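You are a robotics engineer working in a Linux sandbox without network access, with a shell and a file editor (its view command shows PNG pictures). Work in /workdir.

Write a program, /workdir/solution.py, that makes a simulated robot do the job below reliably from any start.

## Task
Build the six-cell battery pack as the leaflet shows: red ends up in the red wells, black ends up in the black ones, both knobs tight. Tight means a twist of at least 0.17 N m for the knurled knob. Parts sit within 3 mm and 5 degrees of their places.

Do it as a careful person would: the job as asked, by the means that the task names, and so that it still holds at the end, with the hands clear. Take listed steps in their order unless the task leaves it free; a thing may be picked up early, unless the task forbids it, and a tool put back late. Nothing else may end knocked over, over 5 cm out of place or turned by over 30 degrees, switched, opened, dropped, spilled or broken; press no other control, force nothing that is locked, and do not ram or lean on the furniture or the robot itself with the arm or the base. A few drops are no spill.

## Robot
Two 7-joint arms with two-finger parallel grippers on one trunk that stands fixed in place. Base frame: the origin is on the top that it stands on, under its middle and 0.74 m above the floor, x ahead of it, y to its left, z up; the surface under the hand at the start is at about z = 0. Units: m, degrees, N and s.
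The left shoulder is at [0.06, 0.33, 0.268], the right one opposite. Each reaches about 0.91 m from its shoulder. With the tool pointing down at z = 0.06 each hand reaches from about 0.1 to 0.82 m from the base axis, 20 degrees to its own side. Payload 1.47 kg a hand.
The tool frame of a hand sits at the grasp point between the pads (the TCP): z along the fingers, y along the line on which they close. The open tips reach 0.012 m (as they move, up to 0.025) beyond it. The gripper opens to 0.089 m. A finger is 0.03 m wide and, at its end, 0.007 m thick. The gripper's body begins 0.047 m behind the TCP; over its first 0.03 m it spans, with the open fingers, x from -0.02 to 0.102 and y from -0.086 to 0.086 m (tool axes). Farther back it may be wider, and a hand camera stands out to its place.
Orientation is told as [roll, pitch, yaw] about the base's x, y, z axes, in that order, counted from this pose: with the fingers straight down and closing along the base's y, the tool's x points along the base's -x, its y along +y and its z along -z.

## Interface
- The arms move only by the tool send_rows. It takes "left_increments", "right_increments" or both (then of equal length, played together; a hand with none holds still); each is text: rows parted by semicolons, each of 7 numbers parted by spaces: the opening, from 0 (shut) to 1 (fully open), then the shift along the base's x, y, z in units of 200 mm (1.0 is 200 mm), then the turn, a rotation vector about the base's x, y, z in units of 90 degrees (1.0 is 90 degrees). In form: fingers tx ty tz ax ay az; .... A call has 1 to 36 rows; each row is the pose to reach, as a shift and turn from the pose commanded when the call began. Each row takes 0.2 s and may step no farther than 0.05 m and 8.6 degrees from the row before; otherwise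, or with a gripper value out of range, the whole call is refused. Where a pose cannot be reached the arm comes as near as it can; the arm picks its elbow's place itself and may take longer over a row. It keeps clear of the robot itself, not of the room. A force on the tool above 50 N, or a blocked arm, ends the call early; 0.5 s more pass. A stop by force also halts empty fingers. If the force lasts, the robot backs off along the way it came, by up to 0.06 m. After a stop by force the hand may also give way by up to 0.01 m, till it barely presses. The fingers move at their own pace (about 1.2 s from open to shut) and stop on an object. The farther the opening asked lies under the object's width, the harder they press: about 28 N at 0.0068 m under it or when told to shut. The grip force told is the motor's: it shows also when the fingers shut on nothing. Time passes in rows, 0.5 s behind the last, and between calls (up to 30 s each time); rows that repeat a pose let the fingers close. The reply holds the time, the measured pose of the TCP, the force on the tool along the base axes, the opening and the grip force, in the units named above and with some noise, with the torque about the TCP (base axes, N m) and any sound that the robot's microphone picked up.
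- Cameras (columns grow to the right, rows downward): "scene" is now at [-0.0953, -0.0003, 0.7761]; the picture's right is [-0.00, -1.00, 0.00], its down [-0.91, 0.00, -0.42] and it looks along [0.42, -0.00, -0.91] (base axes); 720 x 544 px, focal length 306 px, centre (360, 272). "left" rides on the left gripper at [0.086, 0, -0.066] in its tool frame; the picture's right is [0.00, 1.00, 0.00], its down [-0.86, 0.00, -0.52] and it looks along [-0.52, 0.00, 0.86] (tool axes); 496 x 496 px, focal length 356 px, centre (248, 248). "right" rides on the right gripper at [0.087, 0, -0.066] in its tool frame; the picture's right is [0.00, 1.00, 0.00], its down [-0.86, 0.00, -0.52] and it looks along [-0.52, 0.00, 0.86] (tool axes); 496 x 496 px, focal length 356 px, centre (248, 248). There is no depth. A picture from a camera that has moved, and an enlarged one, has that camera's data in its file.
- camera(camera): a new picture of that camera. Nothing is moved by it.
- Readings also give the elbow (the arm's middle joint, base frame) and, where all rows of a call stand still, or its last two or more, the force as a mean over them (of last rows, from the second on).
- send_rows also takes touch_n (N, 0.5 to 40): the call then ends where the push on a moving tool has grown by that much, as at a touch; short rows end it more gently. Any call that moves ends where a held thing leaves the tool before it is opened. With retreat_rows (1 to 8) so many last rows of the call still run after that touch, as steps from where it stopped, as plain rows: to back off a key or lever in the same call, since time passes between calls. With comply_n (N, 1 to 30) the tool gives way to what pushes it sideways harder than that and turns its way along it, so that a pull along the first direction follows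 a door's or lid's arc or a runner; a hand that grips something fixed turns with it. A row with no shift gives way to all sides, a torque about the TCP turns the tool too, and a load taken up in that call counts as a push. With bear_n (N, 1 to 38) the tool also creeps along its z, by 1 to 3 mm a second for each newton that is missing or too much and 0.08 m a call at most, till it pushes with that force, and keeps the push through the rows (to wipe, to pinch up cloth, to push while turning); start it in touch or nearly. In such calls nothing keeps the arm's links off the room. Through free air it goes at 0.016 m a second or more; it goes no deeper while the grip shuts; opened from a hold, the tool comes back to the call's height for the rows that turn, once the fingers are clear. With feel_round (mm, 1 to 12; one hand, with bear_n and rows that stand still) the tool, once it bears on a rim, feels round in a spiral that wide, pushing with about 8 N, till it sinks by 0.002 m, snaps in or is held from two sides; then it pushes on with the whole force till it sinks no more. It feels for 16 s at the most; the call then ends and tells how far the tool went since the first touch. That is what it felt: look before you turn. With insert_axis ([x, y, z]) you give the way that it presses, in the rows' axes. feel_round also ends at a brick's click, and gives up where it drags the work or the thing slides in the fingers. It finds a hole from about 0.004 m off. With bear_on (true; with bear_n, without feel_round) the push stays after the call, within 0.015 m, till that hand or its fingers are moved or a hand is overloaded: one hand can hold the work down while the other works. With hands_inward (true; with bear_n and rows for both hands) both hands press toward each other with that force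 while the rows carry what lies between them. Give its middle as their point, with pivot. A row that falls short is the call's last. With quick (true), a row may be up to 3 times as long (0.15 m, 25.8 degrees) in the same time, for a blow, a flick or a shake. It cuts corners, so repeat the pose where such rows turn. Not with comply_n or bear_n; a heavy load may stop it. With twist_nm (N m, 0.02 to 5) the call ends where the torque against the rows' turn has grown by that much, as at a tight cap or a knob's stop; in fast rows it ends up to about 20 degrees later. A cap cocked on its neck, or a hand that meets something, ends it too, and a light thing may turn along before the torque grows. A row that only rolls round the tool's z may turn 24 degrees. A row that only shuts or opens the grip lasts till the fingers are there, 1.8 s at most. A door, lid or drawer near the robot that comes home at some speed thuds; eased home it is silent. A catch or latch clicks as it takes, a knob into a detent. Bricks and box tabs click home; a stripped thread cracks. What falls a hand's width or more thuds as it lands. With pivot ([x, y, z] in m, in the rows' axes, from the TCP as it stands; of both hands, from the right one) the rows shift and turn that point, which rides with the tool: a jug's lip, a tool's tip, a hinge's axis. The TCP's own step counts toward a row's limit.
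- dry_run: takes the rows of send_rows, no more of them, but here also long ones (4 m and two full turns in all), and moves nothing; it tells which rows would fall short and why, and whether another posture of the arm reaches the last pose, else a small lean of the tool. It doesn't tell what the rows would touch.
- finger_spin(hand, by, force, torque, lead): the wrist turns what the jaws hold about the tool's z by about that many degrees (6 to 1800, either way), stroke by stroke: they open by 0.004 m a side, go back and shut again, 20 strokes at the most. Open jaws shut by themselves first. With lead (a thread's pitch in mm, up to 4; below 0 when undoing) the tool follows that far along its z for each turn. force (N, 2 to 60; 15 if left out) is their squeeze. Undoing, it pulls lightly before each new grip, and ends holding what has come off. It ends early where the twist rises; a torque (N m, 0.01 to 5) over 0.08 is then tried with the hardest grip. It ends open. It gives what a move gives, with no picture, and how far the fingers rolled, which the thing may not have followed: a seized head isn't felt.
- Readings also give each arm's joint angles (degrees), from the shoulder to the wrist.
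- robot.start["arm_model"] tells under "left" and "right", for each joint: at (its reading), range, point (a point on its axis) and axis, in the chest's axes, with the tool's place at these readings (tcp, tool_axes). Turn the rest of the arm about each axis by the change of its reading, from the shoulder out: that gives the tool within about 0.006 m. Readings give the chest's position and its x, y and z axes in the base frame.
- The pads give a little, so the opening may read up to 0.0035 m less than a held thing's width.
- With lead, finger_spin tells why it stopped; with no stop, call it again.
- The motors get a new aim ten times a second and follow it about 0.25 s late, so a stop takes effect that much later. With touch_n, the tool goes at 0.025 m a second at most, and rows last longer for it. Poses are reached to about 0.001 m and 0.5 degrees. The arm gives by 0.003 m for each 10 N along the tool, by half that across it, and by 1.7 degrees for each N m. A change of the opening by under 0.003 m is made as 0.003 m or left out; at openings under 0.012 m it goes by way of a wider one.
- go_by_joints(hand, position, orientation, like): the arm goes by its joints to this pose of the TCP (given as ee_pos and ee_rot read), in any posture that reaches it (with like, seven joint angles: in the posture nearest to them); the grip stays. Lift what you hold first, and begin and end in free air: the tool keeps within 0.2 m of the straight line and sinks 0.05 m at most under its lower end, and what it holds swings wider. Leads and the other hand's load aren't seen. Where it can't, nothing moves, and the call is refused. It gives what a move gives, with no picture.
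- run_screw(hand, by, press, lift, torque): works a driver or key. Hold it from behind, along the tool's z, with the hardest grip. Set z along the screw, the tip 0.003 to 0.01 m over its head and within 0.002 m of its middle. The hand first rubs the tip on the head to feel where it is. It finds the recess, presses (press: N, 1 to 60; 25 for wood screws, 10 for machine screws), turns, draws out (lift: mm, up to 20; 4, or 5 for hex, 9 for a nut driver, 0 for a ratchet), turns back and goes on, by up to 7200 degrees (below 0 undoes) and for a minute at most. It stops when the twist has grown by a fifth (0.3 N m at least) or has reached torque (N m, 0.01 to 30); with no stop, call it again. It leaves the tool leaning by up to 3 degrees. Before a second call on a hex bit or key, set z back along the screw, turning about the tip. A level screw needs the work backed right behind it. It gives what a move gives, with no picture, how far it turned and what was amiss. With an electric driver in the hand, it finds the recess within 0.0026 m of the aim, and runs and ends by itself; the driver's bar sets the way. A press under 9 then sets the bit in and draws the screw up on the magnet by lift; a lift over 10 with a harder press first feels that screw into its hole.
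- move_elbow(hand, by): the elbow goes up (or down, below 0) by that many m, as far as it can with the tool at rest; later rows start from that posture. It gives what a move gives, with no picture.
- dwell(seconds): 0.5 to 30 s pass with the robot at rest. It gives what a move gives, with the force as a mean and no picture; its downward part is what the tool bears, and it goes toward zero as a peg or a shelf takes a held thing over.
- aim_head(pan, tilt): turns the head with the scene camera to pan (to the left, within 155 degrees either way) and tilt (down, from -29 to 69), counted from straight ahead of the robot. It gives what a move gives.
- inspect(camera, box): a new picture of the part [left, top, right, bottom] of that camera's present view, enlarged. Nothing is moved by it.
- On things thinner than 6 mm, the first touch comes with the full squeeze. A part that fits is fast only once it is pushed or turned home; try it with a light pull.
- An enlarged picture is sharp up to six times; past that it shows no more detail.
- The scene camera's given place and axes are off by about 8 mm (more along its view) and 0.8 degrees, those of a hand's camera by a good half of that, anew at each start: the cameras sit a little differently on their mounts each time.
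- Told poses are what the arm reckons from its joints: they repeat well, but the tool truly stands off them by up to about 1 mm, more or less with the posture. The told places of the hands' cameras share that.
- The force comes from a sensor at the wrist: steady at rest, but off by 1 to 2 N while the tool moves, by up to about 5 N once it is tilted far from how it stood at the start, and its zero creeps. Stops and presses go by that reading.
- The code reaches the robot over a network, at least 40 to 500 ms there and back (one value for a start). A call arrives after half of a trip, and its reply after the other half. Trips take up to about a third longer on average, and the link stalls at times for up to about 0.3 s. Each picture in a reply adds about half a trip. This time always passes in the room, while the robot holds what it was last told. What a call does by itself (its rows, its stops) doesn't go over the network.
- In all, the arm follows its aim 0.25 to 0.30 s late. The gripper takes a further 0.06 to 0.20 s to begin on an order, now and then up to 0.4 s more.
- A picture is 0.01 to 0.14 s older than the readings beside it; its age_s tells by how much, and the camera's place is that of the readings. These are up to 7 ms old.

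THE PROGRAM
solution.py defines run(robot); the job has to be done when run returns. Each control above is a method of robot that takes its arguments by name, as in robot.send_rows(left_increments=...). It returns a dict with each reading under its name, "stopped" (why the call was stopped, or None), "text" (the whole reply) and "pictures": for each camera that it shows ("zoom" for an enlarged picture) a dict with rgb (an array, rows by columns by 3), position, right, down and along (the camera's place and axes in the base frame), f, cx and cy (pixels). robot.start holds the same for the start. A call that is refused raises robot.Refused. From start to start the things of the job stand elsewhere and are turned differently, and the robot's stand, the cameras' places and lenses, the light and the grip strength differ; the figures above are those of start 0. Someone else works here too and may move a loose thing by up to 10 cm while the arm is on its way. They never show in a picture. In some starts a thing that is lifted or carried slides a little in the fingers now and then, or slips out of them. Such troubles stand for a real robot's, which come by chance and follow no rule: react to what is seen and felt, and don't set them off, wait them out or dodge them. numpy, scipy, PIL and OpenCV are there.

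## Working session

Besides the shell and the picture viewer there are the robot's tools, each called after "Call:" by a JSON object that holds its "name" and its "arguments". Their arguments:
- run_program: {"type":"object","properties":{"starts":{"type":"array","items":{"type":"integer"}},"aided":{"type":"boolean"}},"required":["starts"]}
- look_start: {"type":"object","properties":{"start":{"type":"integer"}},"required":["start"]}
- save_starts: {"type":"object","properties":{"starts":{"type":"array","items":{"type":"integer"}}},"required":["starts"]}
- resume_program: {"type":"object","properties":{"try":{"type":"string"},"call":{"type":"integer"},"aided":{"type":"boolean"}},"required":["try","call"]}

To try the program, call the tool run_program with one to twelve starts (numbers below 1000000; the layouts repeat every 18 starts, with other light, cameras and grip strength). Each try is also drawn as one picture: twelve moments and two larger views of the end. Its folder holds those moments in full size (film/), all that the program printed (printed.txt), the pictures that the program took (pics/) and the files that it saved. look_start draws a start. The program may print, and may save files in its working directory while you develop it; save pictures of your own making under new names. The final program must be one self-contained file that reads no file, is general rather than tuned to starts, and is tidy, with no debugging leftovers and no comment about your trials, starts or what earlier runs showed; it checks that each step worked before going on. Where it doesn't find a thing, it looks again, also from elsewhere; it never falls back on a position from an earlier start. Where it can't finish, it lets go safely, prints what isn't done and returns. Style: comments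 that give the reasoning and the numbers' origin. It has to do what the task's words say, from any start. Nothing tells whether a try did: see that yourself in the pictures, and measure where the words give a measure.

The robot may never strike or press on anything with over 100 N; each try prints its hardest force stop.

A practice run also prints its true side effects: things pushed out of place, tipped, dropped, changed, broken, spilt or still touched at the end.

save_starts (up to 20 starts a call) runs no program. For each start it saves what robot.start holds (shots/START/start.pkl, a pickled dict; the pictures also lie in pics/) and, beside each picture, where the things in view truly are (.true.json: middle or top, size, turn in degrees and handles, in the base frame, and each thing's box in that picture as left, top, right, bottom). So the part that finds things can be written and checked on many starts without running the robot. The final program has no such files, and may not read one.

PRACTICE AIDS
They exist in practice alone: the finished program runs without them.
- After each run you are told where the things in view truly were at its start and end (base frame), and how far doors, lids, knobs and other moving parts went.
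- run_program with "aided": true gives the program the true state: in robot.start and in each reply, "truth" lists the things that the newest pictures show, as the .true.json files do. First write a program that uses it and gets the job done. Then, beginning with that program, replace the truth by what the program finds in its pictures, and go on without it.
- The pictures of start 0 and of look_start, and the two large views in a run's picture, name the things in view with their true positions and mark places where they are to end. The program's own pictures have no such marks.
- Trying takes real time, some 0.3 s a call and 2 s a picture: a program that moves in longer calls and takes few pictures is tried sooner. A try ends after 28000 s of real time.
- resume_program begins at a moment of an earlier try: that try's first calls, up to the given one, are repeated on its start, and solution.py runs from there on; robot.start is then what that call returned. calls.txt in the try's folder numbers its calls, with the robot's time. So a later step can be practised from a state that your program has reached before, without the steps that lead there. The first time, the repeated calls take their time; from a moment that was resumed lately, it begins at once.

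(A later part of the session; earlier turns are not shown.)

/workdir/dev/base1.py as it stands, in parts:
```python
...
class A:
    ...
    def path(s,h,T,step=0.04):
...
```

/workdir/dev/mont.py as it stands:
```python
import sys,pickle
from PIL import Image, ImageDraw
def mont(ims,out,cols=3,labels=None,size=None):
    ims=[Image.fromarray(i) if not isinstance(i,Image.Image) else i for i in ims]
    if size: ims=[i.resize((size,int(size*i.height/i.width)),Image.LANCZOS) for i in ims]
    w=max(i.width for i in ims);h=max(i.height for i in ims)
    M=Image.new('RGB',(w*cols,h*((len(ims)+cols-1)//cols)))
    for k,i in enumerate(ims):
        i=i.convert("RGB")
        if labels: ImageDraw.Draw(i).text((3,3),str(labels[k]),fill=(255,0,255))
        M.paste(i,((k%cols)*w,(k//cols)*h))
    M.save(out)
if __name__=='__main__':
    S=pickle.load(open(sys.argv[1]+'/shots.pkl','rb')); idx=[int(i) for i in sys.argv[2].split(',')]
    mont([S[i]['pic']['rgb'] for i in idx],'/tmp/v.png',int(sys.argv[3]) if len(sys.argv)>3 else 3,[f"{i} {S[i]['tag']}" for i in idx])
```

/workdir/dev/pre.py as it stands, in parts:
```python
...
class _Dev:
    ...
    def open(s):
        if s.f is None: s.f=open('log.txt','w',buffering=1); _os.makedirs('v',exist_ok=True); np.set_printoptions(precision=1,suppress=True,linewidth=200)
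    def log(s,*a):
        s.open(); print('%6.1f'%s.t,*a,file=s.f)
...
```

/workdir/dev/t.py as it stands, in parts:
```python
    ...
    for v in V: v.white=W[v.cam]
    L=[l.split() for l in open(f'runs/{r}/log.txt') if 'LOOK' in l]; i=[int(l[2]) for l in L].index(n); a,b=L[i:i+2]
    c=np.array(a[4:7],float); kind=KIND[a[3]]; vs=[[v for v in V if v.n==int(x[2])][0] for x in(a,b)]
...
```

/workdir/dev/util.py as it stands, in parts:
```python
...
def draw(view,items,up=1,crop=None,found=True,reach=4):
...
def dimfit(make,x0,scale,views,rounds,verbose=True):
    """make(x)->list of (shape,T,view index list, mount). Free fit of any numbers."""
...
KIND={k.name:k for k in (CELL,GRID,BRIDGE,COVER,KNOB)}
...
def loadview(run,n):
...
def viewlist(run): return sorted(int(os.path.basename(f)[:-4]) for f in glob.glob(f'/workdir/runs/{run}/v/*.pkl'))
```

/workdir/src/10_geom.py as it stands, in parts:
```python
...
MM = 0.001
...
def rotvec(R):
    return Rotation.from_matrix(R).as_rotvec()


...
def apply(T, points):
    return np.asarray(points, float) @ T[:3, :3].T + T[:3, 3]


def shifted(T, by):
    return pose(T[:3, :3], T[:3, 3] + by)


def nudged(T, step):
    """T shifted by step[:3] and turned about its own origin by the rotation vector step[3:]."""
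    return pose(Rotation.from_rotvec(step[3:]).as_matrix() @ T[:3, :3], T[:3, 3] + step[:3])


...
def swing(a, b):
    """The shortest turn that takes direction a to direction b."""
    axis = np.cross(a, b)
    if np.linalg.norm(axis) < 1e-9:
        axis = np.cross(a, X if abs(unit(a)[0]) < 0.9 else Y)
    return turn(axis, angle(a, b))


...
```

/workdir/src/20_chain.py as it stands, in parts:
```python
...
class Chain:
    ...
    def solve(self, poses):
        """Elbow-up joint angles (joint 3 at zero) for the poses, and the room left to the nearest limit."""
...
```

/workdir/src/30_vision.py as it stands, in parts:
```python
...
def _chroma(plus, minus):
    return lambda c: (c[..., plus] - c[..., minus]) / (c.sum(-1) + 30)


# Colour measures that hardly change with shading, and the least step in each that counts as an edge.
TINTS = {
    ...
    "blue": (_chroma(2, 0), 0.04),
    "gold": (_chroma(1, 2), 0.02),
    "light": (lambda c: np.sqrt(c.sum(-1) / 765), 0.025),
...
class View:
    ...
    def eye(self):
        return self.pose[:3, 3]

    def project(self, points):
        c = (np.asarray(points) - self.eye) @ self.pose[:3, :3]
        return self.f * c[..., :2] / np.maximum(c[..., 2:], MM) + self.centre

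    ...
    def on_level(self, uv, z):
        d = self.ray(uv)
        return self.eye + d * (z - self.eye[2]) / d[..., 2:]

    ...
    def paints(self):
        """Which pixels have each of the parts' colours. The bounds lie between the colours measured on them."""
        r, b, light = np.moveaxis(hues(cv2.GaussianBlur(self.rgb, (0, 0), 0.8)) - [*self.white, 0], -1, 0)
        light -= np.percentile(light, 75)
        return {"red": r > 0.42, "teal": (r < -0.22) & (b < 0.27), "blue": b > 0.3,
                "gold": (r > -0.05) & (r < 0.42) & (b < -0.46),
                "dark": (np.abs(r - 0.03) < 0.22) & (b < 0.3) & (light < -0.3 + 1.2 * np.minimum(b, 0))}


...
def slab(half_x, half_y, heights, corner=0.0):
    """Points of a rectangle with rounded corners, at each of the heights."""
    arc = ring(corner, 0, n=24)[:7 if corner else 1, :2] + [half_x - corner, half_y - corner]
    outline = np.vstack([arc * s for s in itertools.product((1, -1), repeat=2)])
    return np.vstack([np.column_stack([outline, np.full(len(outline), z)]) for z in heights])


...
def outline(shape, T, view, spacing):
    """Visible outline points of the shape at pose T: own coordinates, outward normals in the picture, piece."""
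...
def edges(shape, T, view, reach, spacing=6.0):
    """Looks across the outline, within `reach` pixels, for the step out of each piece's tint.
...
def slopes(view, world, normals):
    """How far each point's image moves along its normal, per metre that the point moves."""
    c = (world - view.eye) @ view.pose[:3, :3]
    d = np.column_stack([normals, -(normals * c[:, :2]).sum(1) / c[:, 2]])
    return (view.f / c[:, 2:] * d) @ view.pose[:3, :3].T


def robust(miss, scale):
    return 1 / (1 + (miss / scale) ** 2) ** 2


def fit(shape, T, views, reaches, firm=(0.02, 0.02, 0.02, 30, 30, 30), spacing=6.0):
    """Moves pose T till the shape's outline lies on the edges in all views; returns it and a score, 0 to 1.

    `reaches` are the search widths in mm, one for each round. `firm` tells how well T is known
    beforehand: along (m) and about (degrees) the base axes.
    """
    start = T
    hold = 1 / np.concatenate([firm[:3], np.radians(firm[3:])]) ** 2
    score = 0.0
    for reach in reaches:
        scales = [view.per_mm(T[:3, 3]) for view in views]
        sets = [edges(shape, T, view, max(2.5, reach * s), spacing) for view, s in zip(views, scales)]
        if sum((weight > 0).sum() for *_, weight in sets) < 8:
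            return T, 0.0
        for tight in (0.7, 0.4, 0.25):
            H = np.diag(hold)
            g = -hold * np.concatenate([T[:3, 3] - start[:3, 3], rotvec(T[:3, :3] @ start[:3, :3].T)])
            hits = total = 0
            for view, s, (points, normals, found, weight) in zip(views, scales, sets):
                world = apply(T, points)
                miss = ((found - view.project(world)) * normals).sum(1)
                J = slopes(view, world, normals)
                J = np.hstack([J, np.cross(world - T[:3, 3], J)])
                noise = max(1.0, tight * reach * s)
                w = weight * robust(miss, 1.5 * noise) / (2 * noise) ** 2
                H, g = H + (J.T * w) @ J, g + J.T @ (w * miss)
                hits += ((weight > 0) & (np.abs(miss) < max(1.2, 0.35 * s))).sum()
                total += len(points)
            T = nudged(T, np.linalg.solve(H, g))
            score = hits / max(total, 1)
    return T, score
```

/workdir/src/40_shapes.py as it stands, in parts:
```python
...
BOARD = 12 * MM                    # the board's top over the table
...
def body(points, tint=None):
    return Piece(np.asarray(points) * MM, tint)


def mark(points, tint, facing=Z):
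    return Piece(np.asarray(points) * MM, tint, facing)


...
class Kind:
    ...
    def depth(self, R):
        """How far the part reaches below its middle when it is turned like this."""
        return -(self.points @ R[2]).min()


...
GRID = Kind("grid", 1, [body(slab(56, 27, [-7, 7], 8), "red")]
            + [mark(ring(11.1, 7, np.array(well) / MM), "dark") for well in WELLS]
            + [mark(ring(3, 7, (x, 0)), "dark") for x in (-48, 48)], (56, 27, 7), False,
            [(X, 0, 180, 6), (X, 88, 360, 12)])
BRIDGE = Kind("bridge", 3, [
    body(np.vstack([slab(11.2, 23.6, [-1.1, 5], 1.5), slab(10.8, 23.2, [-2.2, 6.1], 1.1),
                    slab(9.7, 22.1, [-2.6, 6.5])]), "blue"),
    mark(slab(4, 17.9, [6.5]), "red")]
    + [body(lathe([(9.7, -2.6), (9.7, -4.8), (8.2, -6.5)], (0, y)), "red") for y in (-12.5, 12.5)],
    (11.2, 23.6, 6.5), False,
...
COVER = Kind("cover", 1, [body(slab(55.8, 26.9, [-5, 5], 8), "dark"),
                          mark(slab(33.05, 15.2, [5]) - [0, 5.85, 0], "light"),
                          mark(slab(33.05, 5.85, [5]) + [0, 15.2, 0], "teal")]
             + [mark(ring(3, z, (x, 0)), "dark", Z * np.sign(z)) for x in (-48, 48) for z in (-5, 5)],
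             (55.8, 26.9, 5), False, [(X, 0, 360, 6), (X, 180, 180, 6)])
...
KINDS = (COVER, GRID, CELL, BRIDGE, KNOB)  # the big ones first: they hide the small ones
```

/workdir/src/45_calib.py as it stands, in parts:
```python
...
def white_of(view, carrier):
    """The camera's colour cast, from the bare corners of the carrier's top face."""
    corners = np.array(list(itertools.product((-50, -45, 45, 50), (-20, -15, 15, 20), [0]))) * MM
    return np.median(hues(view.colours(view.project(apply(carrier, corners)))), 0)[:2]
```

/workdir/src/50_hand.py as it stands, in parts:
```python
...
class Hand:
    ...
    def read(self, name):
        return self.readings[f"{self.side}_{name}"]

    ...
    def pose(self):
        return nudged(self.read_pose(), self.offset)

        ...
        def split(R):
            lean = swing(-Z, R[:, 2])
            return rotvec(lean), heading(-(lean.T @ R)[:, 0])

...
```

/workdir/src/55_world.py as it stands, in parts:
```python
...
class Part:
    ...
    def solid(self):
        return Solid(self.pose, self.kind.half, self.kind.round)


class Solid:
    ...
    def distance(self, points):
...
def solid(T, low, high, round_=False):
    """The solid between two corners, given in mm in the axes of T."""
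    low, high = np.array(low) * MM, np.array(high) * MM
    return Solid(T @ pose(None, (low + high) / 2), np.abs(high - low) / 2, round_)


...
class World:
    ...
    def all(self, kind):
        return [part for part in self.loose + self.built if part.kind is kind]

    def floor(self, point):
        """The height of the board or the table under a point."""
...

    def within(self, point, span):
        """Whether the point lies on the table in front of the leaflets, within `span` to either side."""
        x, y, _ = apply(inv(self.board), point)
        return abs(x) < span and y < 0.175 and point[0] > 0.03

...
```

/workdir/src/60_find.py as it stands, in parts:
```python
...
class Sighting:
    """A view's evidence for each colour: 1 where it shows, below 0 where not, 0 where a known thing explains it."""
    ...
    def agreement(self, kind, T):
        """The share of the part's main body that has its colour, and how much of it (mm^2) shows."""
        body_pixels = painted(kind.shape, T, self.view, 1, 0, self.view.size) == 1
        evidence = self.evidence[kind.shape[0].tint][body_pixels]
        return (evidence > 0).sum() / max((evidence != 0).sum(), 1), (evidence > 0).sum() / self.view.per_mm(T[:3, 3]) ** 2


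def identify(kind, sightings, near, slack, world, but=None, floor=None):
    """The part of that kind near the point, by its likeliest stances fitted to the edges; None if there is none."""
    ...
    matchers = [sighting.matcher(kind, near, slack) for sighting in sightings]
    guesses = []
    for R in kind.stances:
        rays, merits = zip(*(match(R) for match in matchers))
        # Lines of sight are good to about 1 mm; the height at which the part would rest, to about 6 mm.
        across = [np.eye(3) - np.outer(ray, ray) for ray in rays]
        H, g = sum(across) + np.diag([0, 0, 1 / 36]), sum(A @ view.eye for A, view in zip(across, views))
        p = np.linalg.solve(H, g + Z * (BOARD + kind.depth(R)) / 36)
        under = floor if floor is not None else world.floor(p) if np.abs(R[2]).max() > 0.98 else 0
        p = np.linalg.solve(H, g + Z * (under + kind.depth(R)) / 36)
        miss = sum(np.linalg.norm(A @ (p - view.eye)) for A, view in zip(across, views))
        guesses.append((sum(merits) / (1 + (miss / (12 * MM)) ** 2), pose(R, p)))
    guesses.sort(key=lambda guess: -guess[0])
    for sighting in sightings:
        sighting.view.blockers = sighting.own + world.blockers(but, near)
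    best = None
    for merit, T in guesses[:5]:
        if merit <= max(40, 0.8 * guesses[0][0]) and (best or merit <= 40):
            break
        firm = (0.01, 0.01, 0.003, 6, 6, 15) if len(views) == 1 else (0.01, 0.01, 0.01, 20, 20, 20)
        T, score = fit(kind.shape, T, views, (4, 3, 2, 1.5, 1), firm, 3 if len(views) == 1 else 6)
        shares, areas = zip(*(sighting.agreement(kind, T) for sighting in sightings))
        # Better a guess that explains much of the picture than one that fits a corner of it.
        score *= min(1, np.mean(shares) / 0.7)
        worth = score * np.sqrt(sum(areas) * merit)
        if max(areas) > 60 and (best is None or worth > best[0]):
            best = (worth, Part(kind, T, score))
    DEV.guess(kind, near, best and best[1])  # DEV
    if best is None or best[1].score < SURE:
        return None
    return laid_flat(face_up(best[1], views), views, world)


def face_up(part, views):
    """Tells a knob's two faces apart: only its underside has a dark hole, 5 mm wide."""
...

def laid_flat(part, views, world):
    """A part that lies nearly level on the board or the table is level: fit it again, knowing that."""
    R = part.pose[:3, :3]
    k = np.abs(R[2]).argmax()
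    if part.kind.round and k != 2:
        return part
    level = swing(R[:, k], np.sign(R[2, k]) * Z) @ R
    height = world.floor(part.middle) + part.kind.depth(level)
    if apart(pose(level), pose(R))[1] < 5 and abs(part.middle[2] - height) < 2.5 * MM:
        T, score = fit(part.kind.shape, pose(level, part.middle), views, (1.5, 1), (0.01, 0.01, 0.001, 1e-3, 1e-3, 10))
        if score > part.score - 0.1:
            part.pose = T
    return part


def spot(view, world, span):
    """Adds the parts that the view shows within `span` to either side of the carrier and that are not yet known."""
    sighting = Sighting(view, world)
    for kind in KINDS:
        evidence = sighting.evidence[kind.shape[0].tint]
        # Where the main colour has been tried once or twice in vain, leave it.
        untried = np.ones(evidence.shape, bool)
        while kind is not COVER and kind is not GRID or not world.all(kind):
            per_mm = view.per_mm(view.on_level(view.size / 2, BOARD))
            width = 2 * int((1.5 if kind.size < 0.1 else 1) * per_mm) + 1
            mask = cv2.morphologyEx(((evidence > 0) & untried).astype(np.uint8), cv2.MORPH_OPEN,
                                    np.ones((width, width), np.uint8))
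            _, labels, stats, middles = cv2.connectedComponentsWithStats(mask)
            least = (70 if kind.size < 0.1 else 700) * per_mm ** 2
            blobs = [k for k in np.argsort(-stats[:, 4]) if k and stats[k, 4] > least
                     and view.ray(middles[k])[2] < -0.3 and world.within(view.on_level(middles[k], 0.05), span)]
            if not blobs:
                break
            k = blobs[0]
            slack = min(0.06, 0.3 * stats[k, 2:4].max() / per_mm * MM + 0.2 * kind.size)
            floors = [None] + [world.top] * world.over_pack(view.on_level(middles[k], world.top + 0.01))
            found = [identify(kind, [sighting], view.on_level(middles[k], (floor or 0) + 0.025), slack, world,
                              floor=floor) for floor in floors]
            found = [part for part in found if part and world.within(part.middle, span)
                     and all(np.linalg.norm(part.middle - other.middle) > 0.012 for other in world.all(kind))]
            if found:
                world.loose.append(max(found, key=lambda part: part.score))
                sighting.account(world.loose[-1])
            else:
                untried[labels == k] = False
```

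View /tmp/v.png

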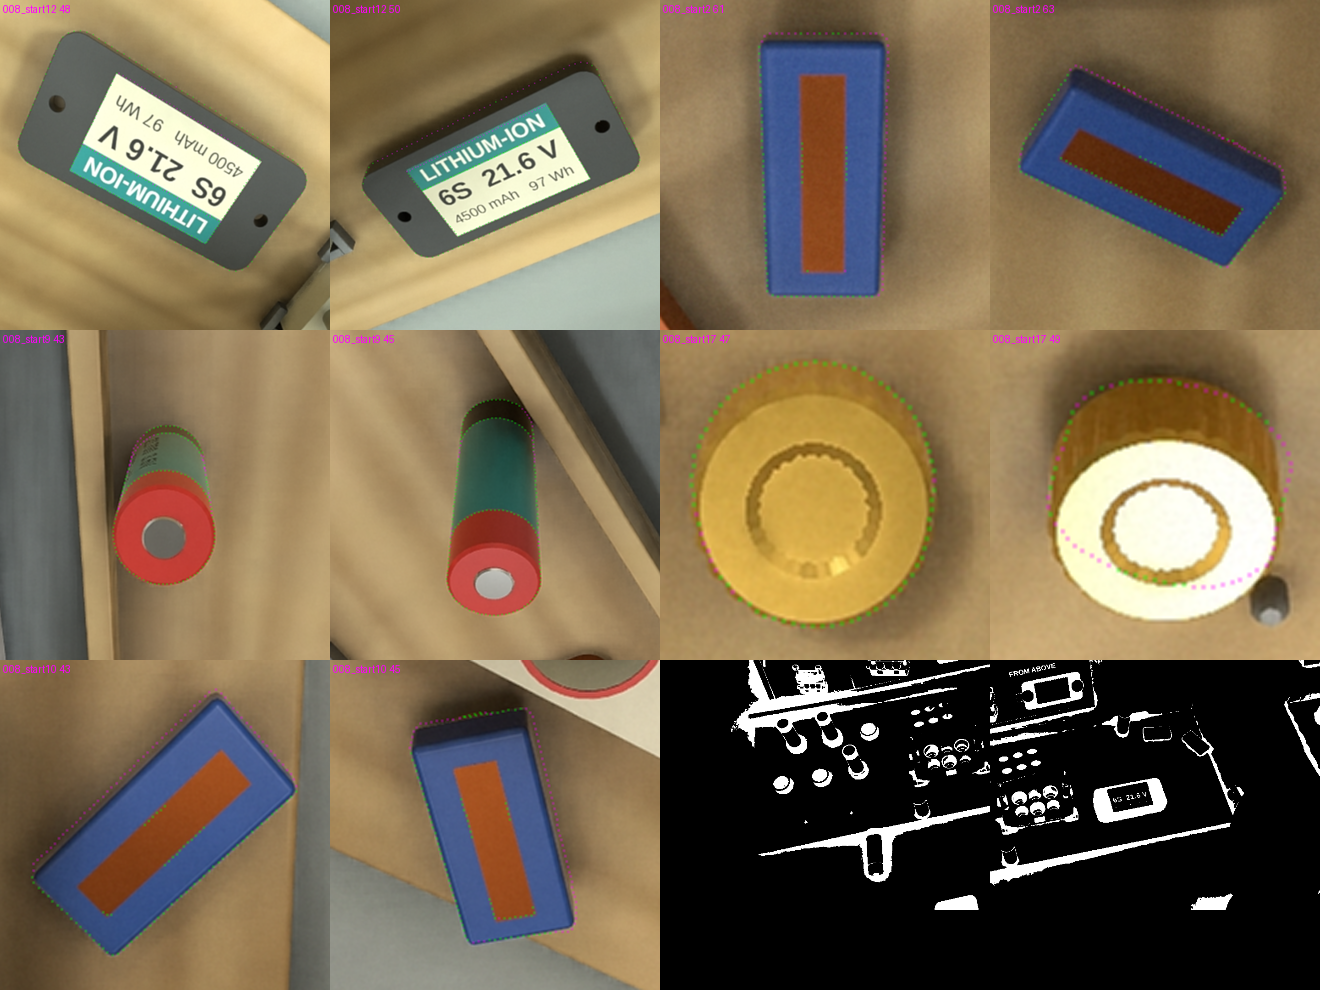

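```bash
cd /workdir && export OMP_NUM_THREADS=1 && python3 - <<'E'
p='/workdir/src/30_vision.py'; s=open(p).read()
s=s.replace('''# Colour measures that hardly''','''def _glare(c):
    return np.clip((c[..., :2].min(-1) - 225) / 25, 0, 1)


# Colour measures that hardly''')
s=s.replace('''"gold": (_chroma(1, 2), 0.02),''','''"gold": (lambda c: np.maximum(_chroma(1, 2)(c), 0.25 * _glare(c)), 0.02),  # brass may mirror a lamp''')
s=s.replace('''        return {"red": r > 0.42, "teal": (r < -0.22) & (b < 0.27), "blue": b > 0.3,
                "gold": (r > -0.05) & (r < 0.42) & (b < -0.46),
''','''        gold = (r > -0.05) & (r < 0.42) & (b < -0.46)
        glares = cv2.connectedComponents((_glare(self.rgb) > 0.4).astype(np.uint8))[1]
        beside = cv2.dilate(gold.astype(np.uint8), np.ones((5, 5), np.uint8)) > 0
        gold |= np.isin(glares, glares[beside]) & (glares > 0)
        return {"red": r > 0.42, "teal": (r < -0.17) & (b < 0.27), "blue": b > 0.3, "gold": gold,
''')
a=s.index('def fit(')
s=s[:a]+'''def fit(shape, T, views, reaches, firm=(0.02, 0.02, 0.02, 30, 30, 30), spacing=6.0):
    """Moves pose T till the shape's outline lies on the edges in all views; returns it and a score, 0 to 1.

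    `reaches` are the search widths in mm, one for each round. `firm` tells how well T is known
    beforehand: along (m) and about (degrees) the base axes. The arm's reckoning differs by some tenths of a
    millimetre between postures; each of several views may slide by that much, lest it be taken for a lean.
    """
    start, n = T, len(views)
    slides = np.zeros((n, 3))
    hold = 1 / np.concatenate([firm[:3], np.radians(firm[3:]), np.full(3 * n, 0.4 * MM if n > 1 else 1e-6)]) ** 2
    score = 0.0
    for reach in reaches:
        scales = [view.per_mm(T[:3, 3]) for view in views]
        sets = [edges(shape, shifted(T, slide), view, max(2.5, reach * s), spacing)
                for view, slide, s in zip(views, slides, scales)]
        if sum((weight > 0).sum() for *_, weight in sets) < 8:
            return T, 0.0
        for tight in (0.7, 0.4, 0.25):
            H = np.diag(hold)
            g = -hold * np.concatenate([T[:3, 3] - start[:3, 3], rotvec(T[:3, :3] @ start[:3, :3].T), *slides])
            hits = total = 0
            for k, (view, s, (points, normals, found, weight)) in enumerate(zip(views, scales, sets)):
                world = apply(T, points) + slides[k]
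                miss = ((found - view.project(world)) * normals).sum(1)
                J = np.zeros((len(points), len(hold)))
                J[:, :3] = J[:, 6 + 3 * k:9 + 3 * k] = slopes(view, world, normals)
                J[:, 3:6] = np.cross(world - T[:3, 3], J[:, :3])
                noise = max(1.0, tight * reach * s)
                w = weight * robust(miss, 1.5 * noise) / (2 * noise) ** 2
                H, g = H + (J.T * w) @ J, g + J.T @ (w * miss)
                hits += ((weight > 0) & (np.abs(miss) < max(1.2, 0.35 * s))).sum()
                total += len(points)
            step = np.linalg.solve(H, g)
            T, slides, score = nudged(T, step[:6]), slides + step[6:].reshape(n, 3), hits / max(total, 1)
    return T, score
'''
open(p,'w').write(s)

p='/workdir/src/60_find.py'; s=open(p).read()
s=s.replace('''        under = floor if floor is not None else world.floor(p) if np.abs(R[2]).max() > 0.98 else 0
''','''        lowest = apply(pose(R, p), kind.points[np.argmin(kind.points @ R[2])])
        level = np.abs(R[2]).max() > 0.98
        under = floor or world.floor(p if level else lowest)
''')
s=s.replace('''        guesses.append((sum(merits) / (1 + (miss / (12 * MM)) ** 2), pose(R, p)))''','''        # One view cannot tell a lean from its mirror image; in doubt, a part lies level.
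        guesses.append((sum(merits) * (1.08 if level else 1) / (1 + (miss / (12 * MM)) ** 2), pose(R, p)))''')
s=s.replace('''        shares, areas = zip(*(sighting.agreement(kind, T) for sighting in sightings))
        # Better a guess that explains much of the picture than one that fits a corner of it.
        score *= min(1, np.mean(shares) / 0.7)
        worth = score * np.sqrt(sum(areas) * merit)
        if max(areas) > 60 and (best is None or worth > best[0]):''','''        coloured, shown = np.sum([sighting.agreement(kind, T) for sighting in sightings], 0)
        score *= min(1, coloured / max(0.65 * shown, 1))
        # Better a guess that explains much of the picture than one that fits a corner of it.
        worth = score * np.sqrt(coloured * merit)
        if coloured > 60 and (best is None or worth > best[0]):''')
s=s.replace('''        """The share of the part's main body that has its colour, and how much of it (mm^2) shows."""''','''        """How much of the part's main body (mm^2) has its colour, and how much of it should show."""''')
s=s.replace('''        return (evidence > 0).sum() / max((evidence != 0).sum(), 1), (evidence > 0).sum() / self.view.per_mm(T[:3, 3]) ** 2
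''','''        return np.array([(evidence > 0).sum(), (evidence != 0).sum()]) / self.view.per_mm(T[:3, 3]) ** 2
''')
s=s.replace("return laid_flat(face_up(best[1], views), views, world)","return laid_flat(face_up(best[1], views), views)")
a=s.index('def laid_flat'); b=s.index('def spot(')
s=s[:a]+'''def laid_flat(part, views):
    """A part that seems nearly level most likely is level: fit it again, knowing that."""
    R = part.pose[:3, :3]
    k = np.abs(R[2]).argmax()
    if abs(R[2, k]) > np.cos(np.radians(5)) and (k == 2 or not part.kind.round):
        level = pose(swing(R[:, k], np.sign(R[2, k]) * Z) @ R, part.middle)
        T, score = fit(part.kind.shape, level, views, (1.5, 1), (0.01, 0.01, 0.002, 1e-3, 1e-3, 10))
        if score > part.score - 0.1:
            part.pose = T
    return part


'''+s[b:]
s=s.replace('''        # Where the main colour has been tried once or twice in vain, leave it.
        untried = np.ones(evidence.shape, bool)
        while kind is not COVER and kind is not GRID or not world.all(kind):
            per_mm = view.per_mm(view.on_level(view.size / 2, BOARD))
''','''        untried = np.ones(evidence.shape, bool)
        while sum(part.kind is kind for part in world.built) < kind.count:
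''')
s=s.replace('''    sighting = Sighting(view, world)
    for kind in KINDS:''','''    sighting = Sighting(view, world)
    per_mm = view.per_mm(view.on_level(view.size / 2, BOARD))
    for kind in KINDS:''')
s=s.replace('''            blobs = [k for k in np.argsort(-stats[:, 4]) if k and stats[k, 4] > least
''','''            whole = (stats[:, :2] > 2).all(1) & (stats[:, :2] + stats[:, 2:4] < view.size - 2).all(1)
            blobs = [k for k in np.argsort(-stats[:, 4]) if k and whole[k] and stats[k, 4] > least
''')
s=s.replace('''                     and all(np.linalg.norm(part.middle - other.middle) > 0.012 for other in world.all(kind))]''','''                     and all(other.solid().distance(part.middle) > 3 * MM for other in world.all(kind))]''')
s=s.rstrip()+'''
        # The kit holds only so many of each: the poorest fits beyond that number are something else.
        spare = len(world.all(kind)) - kind.count
        for part in sorted((p for p in world.loose if p.kind is kind), key=lambda p: p.score)[:max(spare, 0)]:
            world.loose.remove(part)
'''
open(p,'w').write(s)
p='/workdir/src/55_world.py'; s=open(p).read()
s=s.replace('''        """Whether the point lies on the table in front of the leaflets, within `span` to either side."""''','''        """Whether the point lies between the robot and the leaflets, within `span` to either side."""''')
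s=s.replace("and point[0] > 0.03","and point[0] > (0.085 if abs(point[1]) < 0.055 else 0.02)")
open(p,'w').write(s)
E
python3 dev/det.py | sed 's/rej.*//'
```

```text
007_start18 n 13 / 13 3.7s minscore 0.73 err med 1.3 [('knob', 6, 89, 0, 1.0), ('bridge', 11, 5, 31, 0.98)] MISS [] 
     
007_start19 n 13 / 13 2.5s minscore 0.77 err med 1.6 [('cell', 8, 99, 100, 0.9), ('cover', 4, 0, 0, 0.98), ('bridge', 5, 44, 33, 0.77)] MISS [] 
     
008_start1 n 13 / 13 2.6s minscore 0.68 err med 2.1 [('cell', 8, 99, 100, 0.92), ('cover', 4, 0, 0, 0.99), ('bridge', 5, 43, 33, 0.78)] MISS [] 
     ce 1.4 101/100 0.95 | kn 1.3 0/0 0.99 h1.00 | kn 1.1 0/0 0.99 h1.00 | br 1.4 35/33 0.79
008_start10 n 13 / 13 2.5s minscore 0.69 err med 1.3 [('knob', 8, 0, 48, 0.89), ('cover', 4, 0, 0, 0.98)] MISS [] 
     kn 1.0 0/0 1.00 h1.00 | kn 0.8 47/48 0.92 h1.01 | br#43!! 0.8 5/0 0.85 | gr 0.8 0/0 0.99 | co 0.8 0/0 0.74 | br#55!! 1.1 95/90 0.66
008_start11 n 12 / 13 2.8s minscore 0.70 err med 1.6 [('knob', 7, 0, 45, 0.87), ('bridge', 9, 7, 29, 1.0)] MISS [('cell', [0.206, 0.372, 0.011], 90)] 
     
008_start12 n 12 / 13 3.1s minscore 0.82 err med 1.1 [] MISS [('idge', [0.265, -0.355, 0.011], 90)] 
     kn 1.5 0/0 0.93 h0.97 | ce 0.4 90/90 0.90 | kn 1.1 0/0 1.00 h1.00 | co#48!! 1.9 0/0 0.68 | br 1.4 90/90 0.83
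008_start13 n 13 / 13 2.5s minscore 0.79 err med 1.8 [] MISS [] 
     kn 1.3 46/46 0.97 h0.99 | ce 1.5 180/180 0.81 | kn 0.9 0/0 0.99 h1.01 | br 1.5 0/0 0.71
008_start15 n 13 / 13 2.8s minscore 0.58 err med 1.8 [('bridge', 9, 38, 34, 0.58)] MISS [] 
     kn 1.6 90/90 0.95 h1.01 | ce 1.1 0/0 0.83 | kn 1.3 0/0 0.98 h0.98 | co 0.8 0/0 0.71 | br 1.2 35/34 0.83
008_start17 n 13 / 13 2.6s minscore 0.83 err med 1.5 [('knob', 8, 87, 0, 1.0)] MISS [] 
     kn 1.8 0/0 0.97 h1.00 | ce 1.5 0/0 0.90 | ce 1.5 180/180 0.88 | kn 1.6 0/0 0.94 h1.01
008_start2 n 13 / 13 2.6s minscore 0.79 err med 1.4 [('knob', 1, 88, 34, 0.94)] MISS [] 
     ce 1.0 0/0 0.82 | ce 0.9 180/180 0.85 | kn 0.7 0/0 0.93 h1.00 | br 1.4 32/31 0.83 | gr 0.8 0/0 0.98 | br#61!! 1.0 5/0 0.80 | br 1.7 30/30 0.74
008_start3 n 13 / 13 3.0s minscore 0.83 err med 1.3 [('bridge', 9, 0, 30, 1.0), ('cover', 4, 0, 0, 0.98)] MISS [] 
     ce 1.2 90/90 0.96 | ce 0.5 180/180 0.78 | kn 0.7 0/0 0.96 h1.00 | kn 0.3 0/0 0.95 h0.99 | br 1.1 31/30 0.72 | ce 0.6 0/0 0.82 | co 0.6 0/0 0.72
008_start4 n 12 / 13 2.5s minscore 0.82 err med 1.4 [] MISS [('cell', [0.195, 0.33, 0.01], 90)] 
     ce 0.9 0/0 0.83 | kn 0.9 0/0 0.92 h0.94 | br#47!! 0.2 0/0 0.68 | br 0.4 55/55 0.89
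008_start7 n 12 / 13 2.9s minscore 0.81 err med 1.4 [('knob', 6, 90, 180, 0.81), ('cover', 4, 0, 0, 0.95)] MISS [('cell', [0.189, 0.315, 0.01], 90)] 
     ce 0.9 180/180 0.82 | kn 0.5 0/0 0.99 h1.02 | br 1.1 56/55 0.91 | gr 0.5 0/0 0.91
008_start9 n 13 / 13 2.7s minscore 0.77 err med 1.1 [('knob', 7, 0, 44, 0.97)] MISS [] 
     ce 0.5 180/180 0.87 | kn 0.6 0/0 1.00 h0.98 | ce 0.7 0/0 0.79 | kn 1.0 44/44 0.99 h1.00 | br 0.9 2/0 0.85
```

```bash
cd /workdir && export OMP_NUM_THREADS=1 && cat > dev/res.py <<'E'
from util import *
import collections
D=collections.defaultdict(list)
for r in [os.path.basename(r) for r in sorted(glob.glob('runs/008*'))]:
    V=[loadview(r,n) for n in viewlist(r)]; w=V[-1].world; w.loose=[]
    W={cam:white_of([v for v in V if v.cam==cam][-1 if cam=='scene' else 1],w.carrier) for cam in('scene','left','right')}
    for v in V: v.white=W[v.cam]
    L=[l.split() for l in open(f'runs/{r}/log.txt') if 'LOOK' in l]
    for a,b in zip(L,L[1:]):
        if a[3:]!=b[3:] or a[7] not in('0','180'): continue
        c=np.array(a[4:7],float); kind=KIND[a[3]]; vs=[[v for v in V if v.n==int(x[2])][0] for x in(a,b)]
        p=identify(kind,[Sighting(v,w) for v in vs],c,0.02,w)
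        R=p.pose[:3,:3]; T0=pose(swing(R[:,2],np.sign(R[2,2])*Z)@R,p.middle)
        D[kind.name,'dz'].append([T0[2,3]/MM-(BOARD if c[2]>.01 else 0)/MM-kind.depth(T0[:3,:3])/MM])
        for v in vs:
            T,_=fit(kind.shape,T0,[v],(1.5,1),(.01,.01,1e-4,1e-3,1e-3,10))
            pts,n,q,wt=edges(kind.shape,T,v,7,4); own=outline(kind.shape,T,v,4)[2]
            m=((q-v.project(apply(T,pts)))*n).sum(1)/v.per_mm(c); m[wt==0]=np.nan
            for k in set(own):
                zs=pts[:,2]/MM; lo,hi=kind.shape[k].points[:,2].min()/MM,kind.shape[k].points[:,2].max()/MM
                for nm,sel in (('lo',zs<lo+0.2*(hi-lo)),('hi',zs>=hi-0.2*(hi-lo)),('mid',(zs>=lo+0.2*(hi-lo))&(zs<hi-0.2*(hi-lo)))):
                    if (sel&(own==k)).any(): D[kind.name+a[7],int(k),nm].append(m[sel&(own==k)])
for k in sorted(D,key=str):
    a=np.concatenate(D[k]); print(k,len(a),'found %.2f'%np.isfinite(a).mean(),np.nanpercentile(a,[15,50,85]).round(2) if np.isfinite(a).any() else '')
E
python3 dev/res.py
```

```text
('bridge', 'dz') 5 found 1.00 [-1.35 -1.31 -0.9 ]
('bridge0', 0, 'hi') 690 found 1.00 [-0.36 -0.28 -0.06]
('bridge0', 0, 'lo') 468 found 1.00 [-1.38 -0.34 -0.1 ]
('bridge0', 0, 'mid') 42 found 1.00 [-0.8  -0.47 -0.25]
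('bridge0', 1, 'hi') 246 found 1.00 [-0.05  0.05  0.16]
('bridge0', 2, 'mid') 23 found 0.52 [0.4  0.43 0.51]
('bridge0', 3, 'mid') 16 found 0.38 [0.35 0.4  0.42]
('cell', 'dz') 12 found 1.00 [0.38 0.99 1.6 ]
('cell0', 0, 'hi') 116 found 0.15 [-0.21 -0.08  0.02]
('cell0', 0, 'lo') 395 found 0.76 [-0.02  0.12  0.2 ]
('cell0', 0, 'mid') 252 found 0.79 [-0.19 -0.11  0.14]
('cell0', 1, 'hi') 484 found 1.00 [-0.01  0.04  0.11]
('cell0', 1, 'lo') 404 found 1.00 [-0.07  0.    0.07]
('cell0', 1, 'mid') 93 found 1.00 [-0.22 -0.1  -0.04]
('cell0', 2, 'hi') 46 found 0.59 [-0.66 -0.21 -0.05]
('cell0', 2, 'lo') 312 found 0.91 [-0.17 -0.03  0.09]
('cell0', 2, 'mid') 53 found 0.79 [-0.35 -0.06  0.09]
('cell180', 0, 'hi') 402 found 0.82 [-0.05  0.03  0.1 ]
('cell180', 0, 'lo') 124 found 0.25 [-0.48 -0.06  0.04]
('cell180', 0, 'mid') 256 found 0.45 [-0.25 -0.12  0.  ]
('cell180', 1, 'lo') 48 found 0.15 [0.58 0.74 0.78]
('cell180', 2, 'hi') 404 found 1.00 [-0.04  0.03  0.08]
('cell180', 2, 'lo') 481 found 0.97 [-0.06  0.    0.05]
('cell180', 2, 'mid') 87 found 1.00 [-0.27 -0.06 -0.  ]
('cell180', 3, 'hi') 696 found 1.00 [-0.02  0.04  0.14]
('cell180', 3, 'lo') 7 found 1.00 [-0.07 -0.    0.07]
('cover', 'dz') 4 found 1.00 [8.12 8.52 8.74]
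('cover0', 0, 'hi') 676 found 0.96 [-0.28 -0.01  0.16]
('cover0', 0, 'lo') 273 found 0.63 [-0.16 -0.    0.43]
('cover0', 0, 'mid') 11 found 1.00 [-0.01  0.09  0.19]
('cover0', 1, 'hi') 895 found 1.00 [-0.92 -0.05  0.06]
('cover0', 1, 'lo') 65 found 1.00 [-0.83 -0.03  0.04]
('cover0', 2, 'hi') 847 found 1.00 [0.06 0.23 0.8 ]
('cover0', 2, 'lo') 65 found 1.00 [0.02 0.24 0.85]
('grid', 'dz') 3 found 1.00 [0.   0.22 0.36]
('grid0', 0, 'hi') 495 found 1.00 [-0.07  0.09  0.29]
('grid0', 0, 'lo') 207 found 1.00 [-0.43 -0.18 -0.01]
('grid0', 0, 'mid') 13 found 1.00 [-0.45 -0.22 -0.07]
('grid0', 1, 'hi') 251 found 1.00 [-0.08  0.01  0.09]
('grid0', 1, 'lo') 48 found 1.00 [-0.08  0.02  0.12]
('grid0', 2, 'hi') 246 found 1.00 [-0.07  0.    0.08]
('grid0', 2, 'lo') 44 found 1.00 [-0.08  0.    0.09]
('grid0', 3, 'hi') 254 found 1.00 [-0.07  0.01  0.09]
('grid0', 3, 'lo') 45 found 1.00 [-0.06 -0.01  0.07]
('grid0', 4, 'hi') 232 found 1.00 [-0.05  0.    0.07]
('grid0', 4, 'lo') 59 found 1.00 [-0.06  0.02  0.1 ]
('grid0', 5, 'hi') 253 found 1.00 [-0.06  0.02  0.09]
('grid0', 5, 'lo') 50 found 1.00 [-0.04  0.02  0.11]
('grid0', 6, 'hi') 249 found 1.00 [-0.05  0.01  0.1 ]
('grid0', 6, 'lo') 45 found 1.00 [-0.03  0.03  0.11]
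('grid0', 7, 'hi') 59 found 1.00 [-0.16 -0.06  0.02]
('grid0', 7, 'lo') 19 found 1.00 [-0.2  -0.15 -0.03]
('grid0', 8, 'hi') 66 found 1.00 [-0.21 -0.09  0.01]
('grid0', 8, 'lo') 15 found 1.00 [-0.18 -0.08  0.04]
('knob', 'dz') 15 found 1.00 [-0.3  -0.08  0.12]
('knob0', 0, 'hi') 1239 found 1.00 [-0.18 -0.    0.14]
('knob0', 0, 'lo') 991 found 1.00 [-0.13  0.02  0.16]
('knob0', 0, 'mid') 187 found 1.00 [-0.23 -0.03  0.08]
```

```bash
cd /workdir && export OMP_NUM_THREADS=1 && cat > dev/t.py <<'E'
from util import *
VV=[];items=[];ims=[]
for r in [os.path.basename(r) for r in sorted(glob.glob('runs/008*'))]:
    L=[l.split() for l in open(f'runs/{r}/log.txt') if 'LOOK' in l and 'bridge' in l]
    for a,b in zip(L,L[1:]):
        if a[3:]!=b[3:]: continue
        vs=[loadview(r,int(x[2])) for x in(a,b)]; w=vs[0].world; w.loose=[]
        for v in vs: v.white=np.array([0.03,-0.17])
        c=np.array(a[4:7],float); p=identify(BRIDGE,[Sighting(v,w) for v in vs],c,0.02,w)
        T=p.pose; flat=a[7]=='0'
        if flat: T=pose(swing(T[:3,2],Z)@T[:3,:3],(*T[:2,3],0.0185))
        for v in vs: v.told=v.pose
        items.append((T,len(VV),flat)); VV+=vs
def br(hx,hy,top,bot,r,sx,sy,sz):
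    return [body(np.vstack([slab(hx,hy,[bot+r,top-r],r),slab(hx-.29*r,hy-.29*r,[bot+.29*r,top-.29*r],.71*r),slab(hx-r,hy-r,[bot,top])]),'blue'),mark(slab(sx,sy,[sz]),'red')]+BRIDGE.shape[2:]
def make(x):
    sh=br(*x[:8]); out=[]
    for k,(T,i,flat) in enumerate(items):
        y=x[8+9*k:17+9*k]; T=nudged(T,np.r_[y[:3]*MM,np.radians(y[3:6])])
        out+=[(sh,T,[i],np.eye(4)),(sh,shifted(T,y[6:9]*MM),[i+1],np.eye(4))]
    return out
x0=[11.2,23.6,6.5,-2.6,1.5,4,17.9,6.5]+[0]*9*len(items); sc=[1,1,1,1,1,.5,.5,.5]
for T,i,flat in items: sc+=[1,1,.05,.01,.01,1,.1,.1,.1] if flat else [1,1,1,2,2,2,.1,.1,.1]
x=dimfit(make,x0,sc,VV,[6,4,3]); print(x[:8])
M=make(x)
for j in range(0,len(M),3):
    sh,T,(i,),_=M[j]; v=VV[i]; im=draw(v,[(sh,T)],2); u=v.project(T[:3,3])*2; h=int(60*v.per_mm(T[:3,3]))
    ims.append(cv2.resize(cv2.getRectSubPix(im,(2*h,2*h),tuple(u)),(400,400),interpolation=cv2.INTER_AREA))
mont(ims[:6],'/tmp/v.png',3)
E
rm -f /tmp/v.png; python3 dev/t.py
```

```text
med res [0.1  0.19 0.29 0.45] found [0.72 0.98]
[10.805 23.213  6.453 -2.632  1.385  3.954 17.911  6.585]
```

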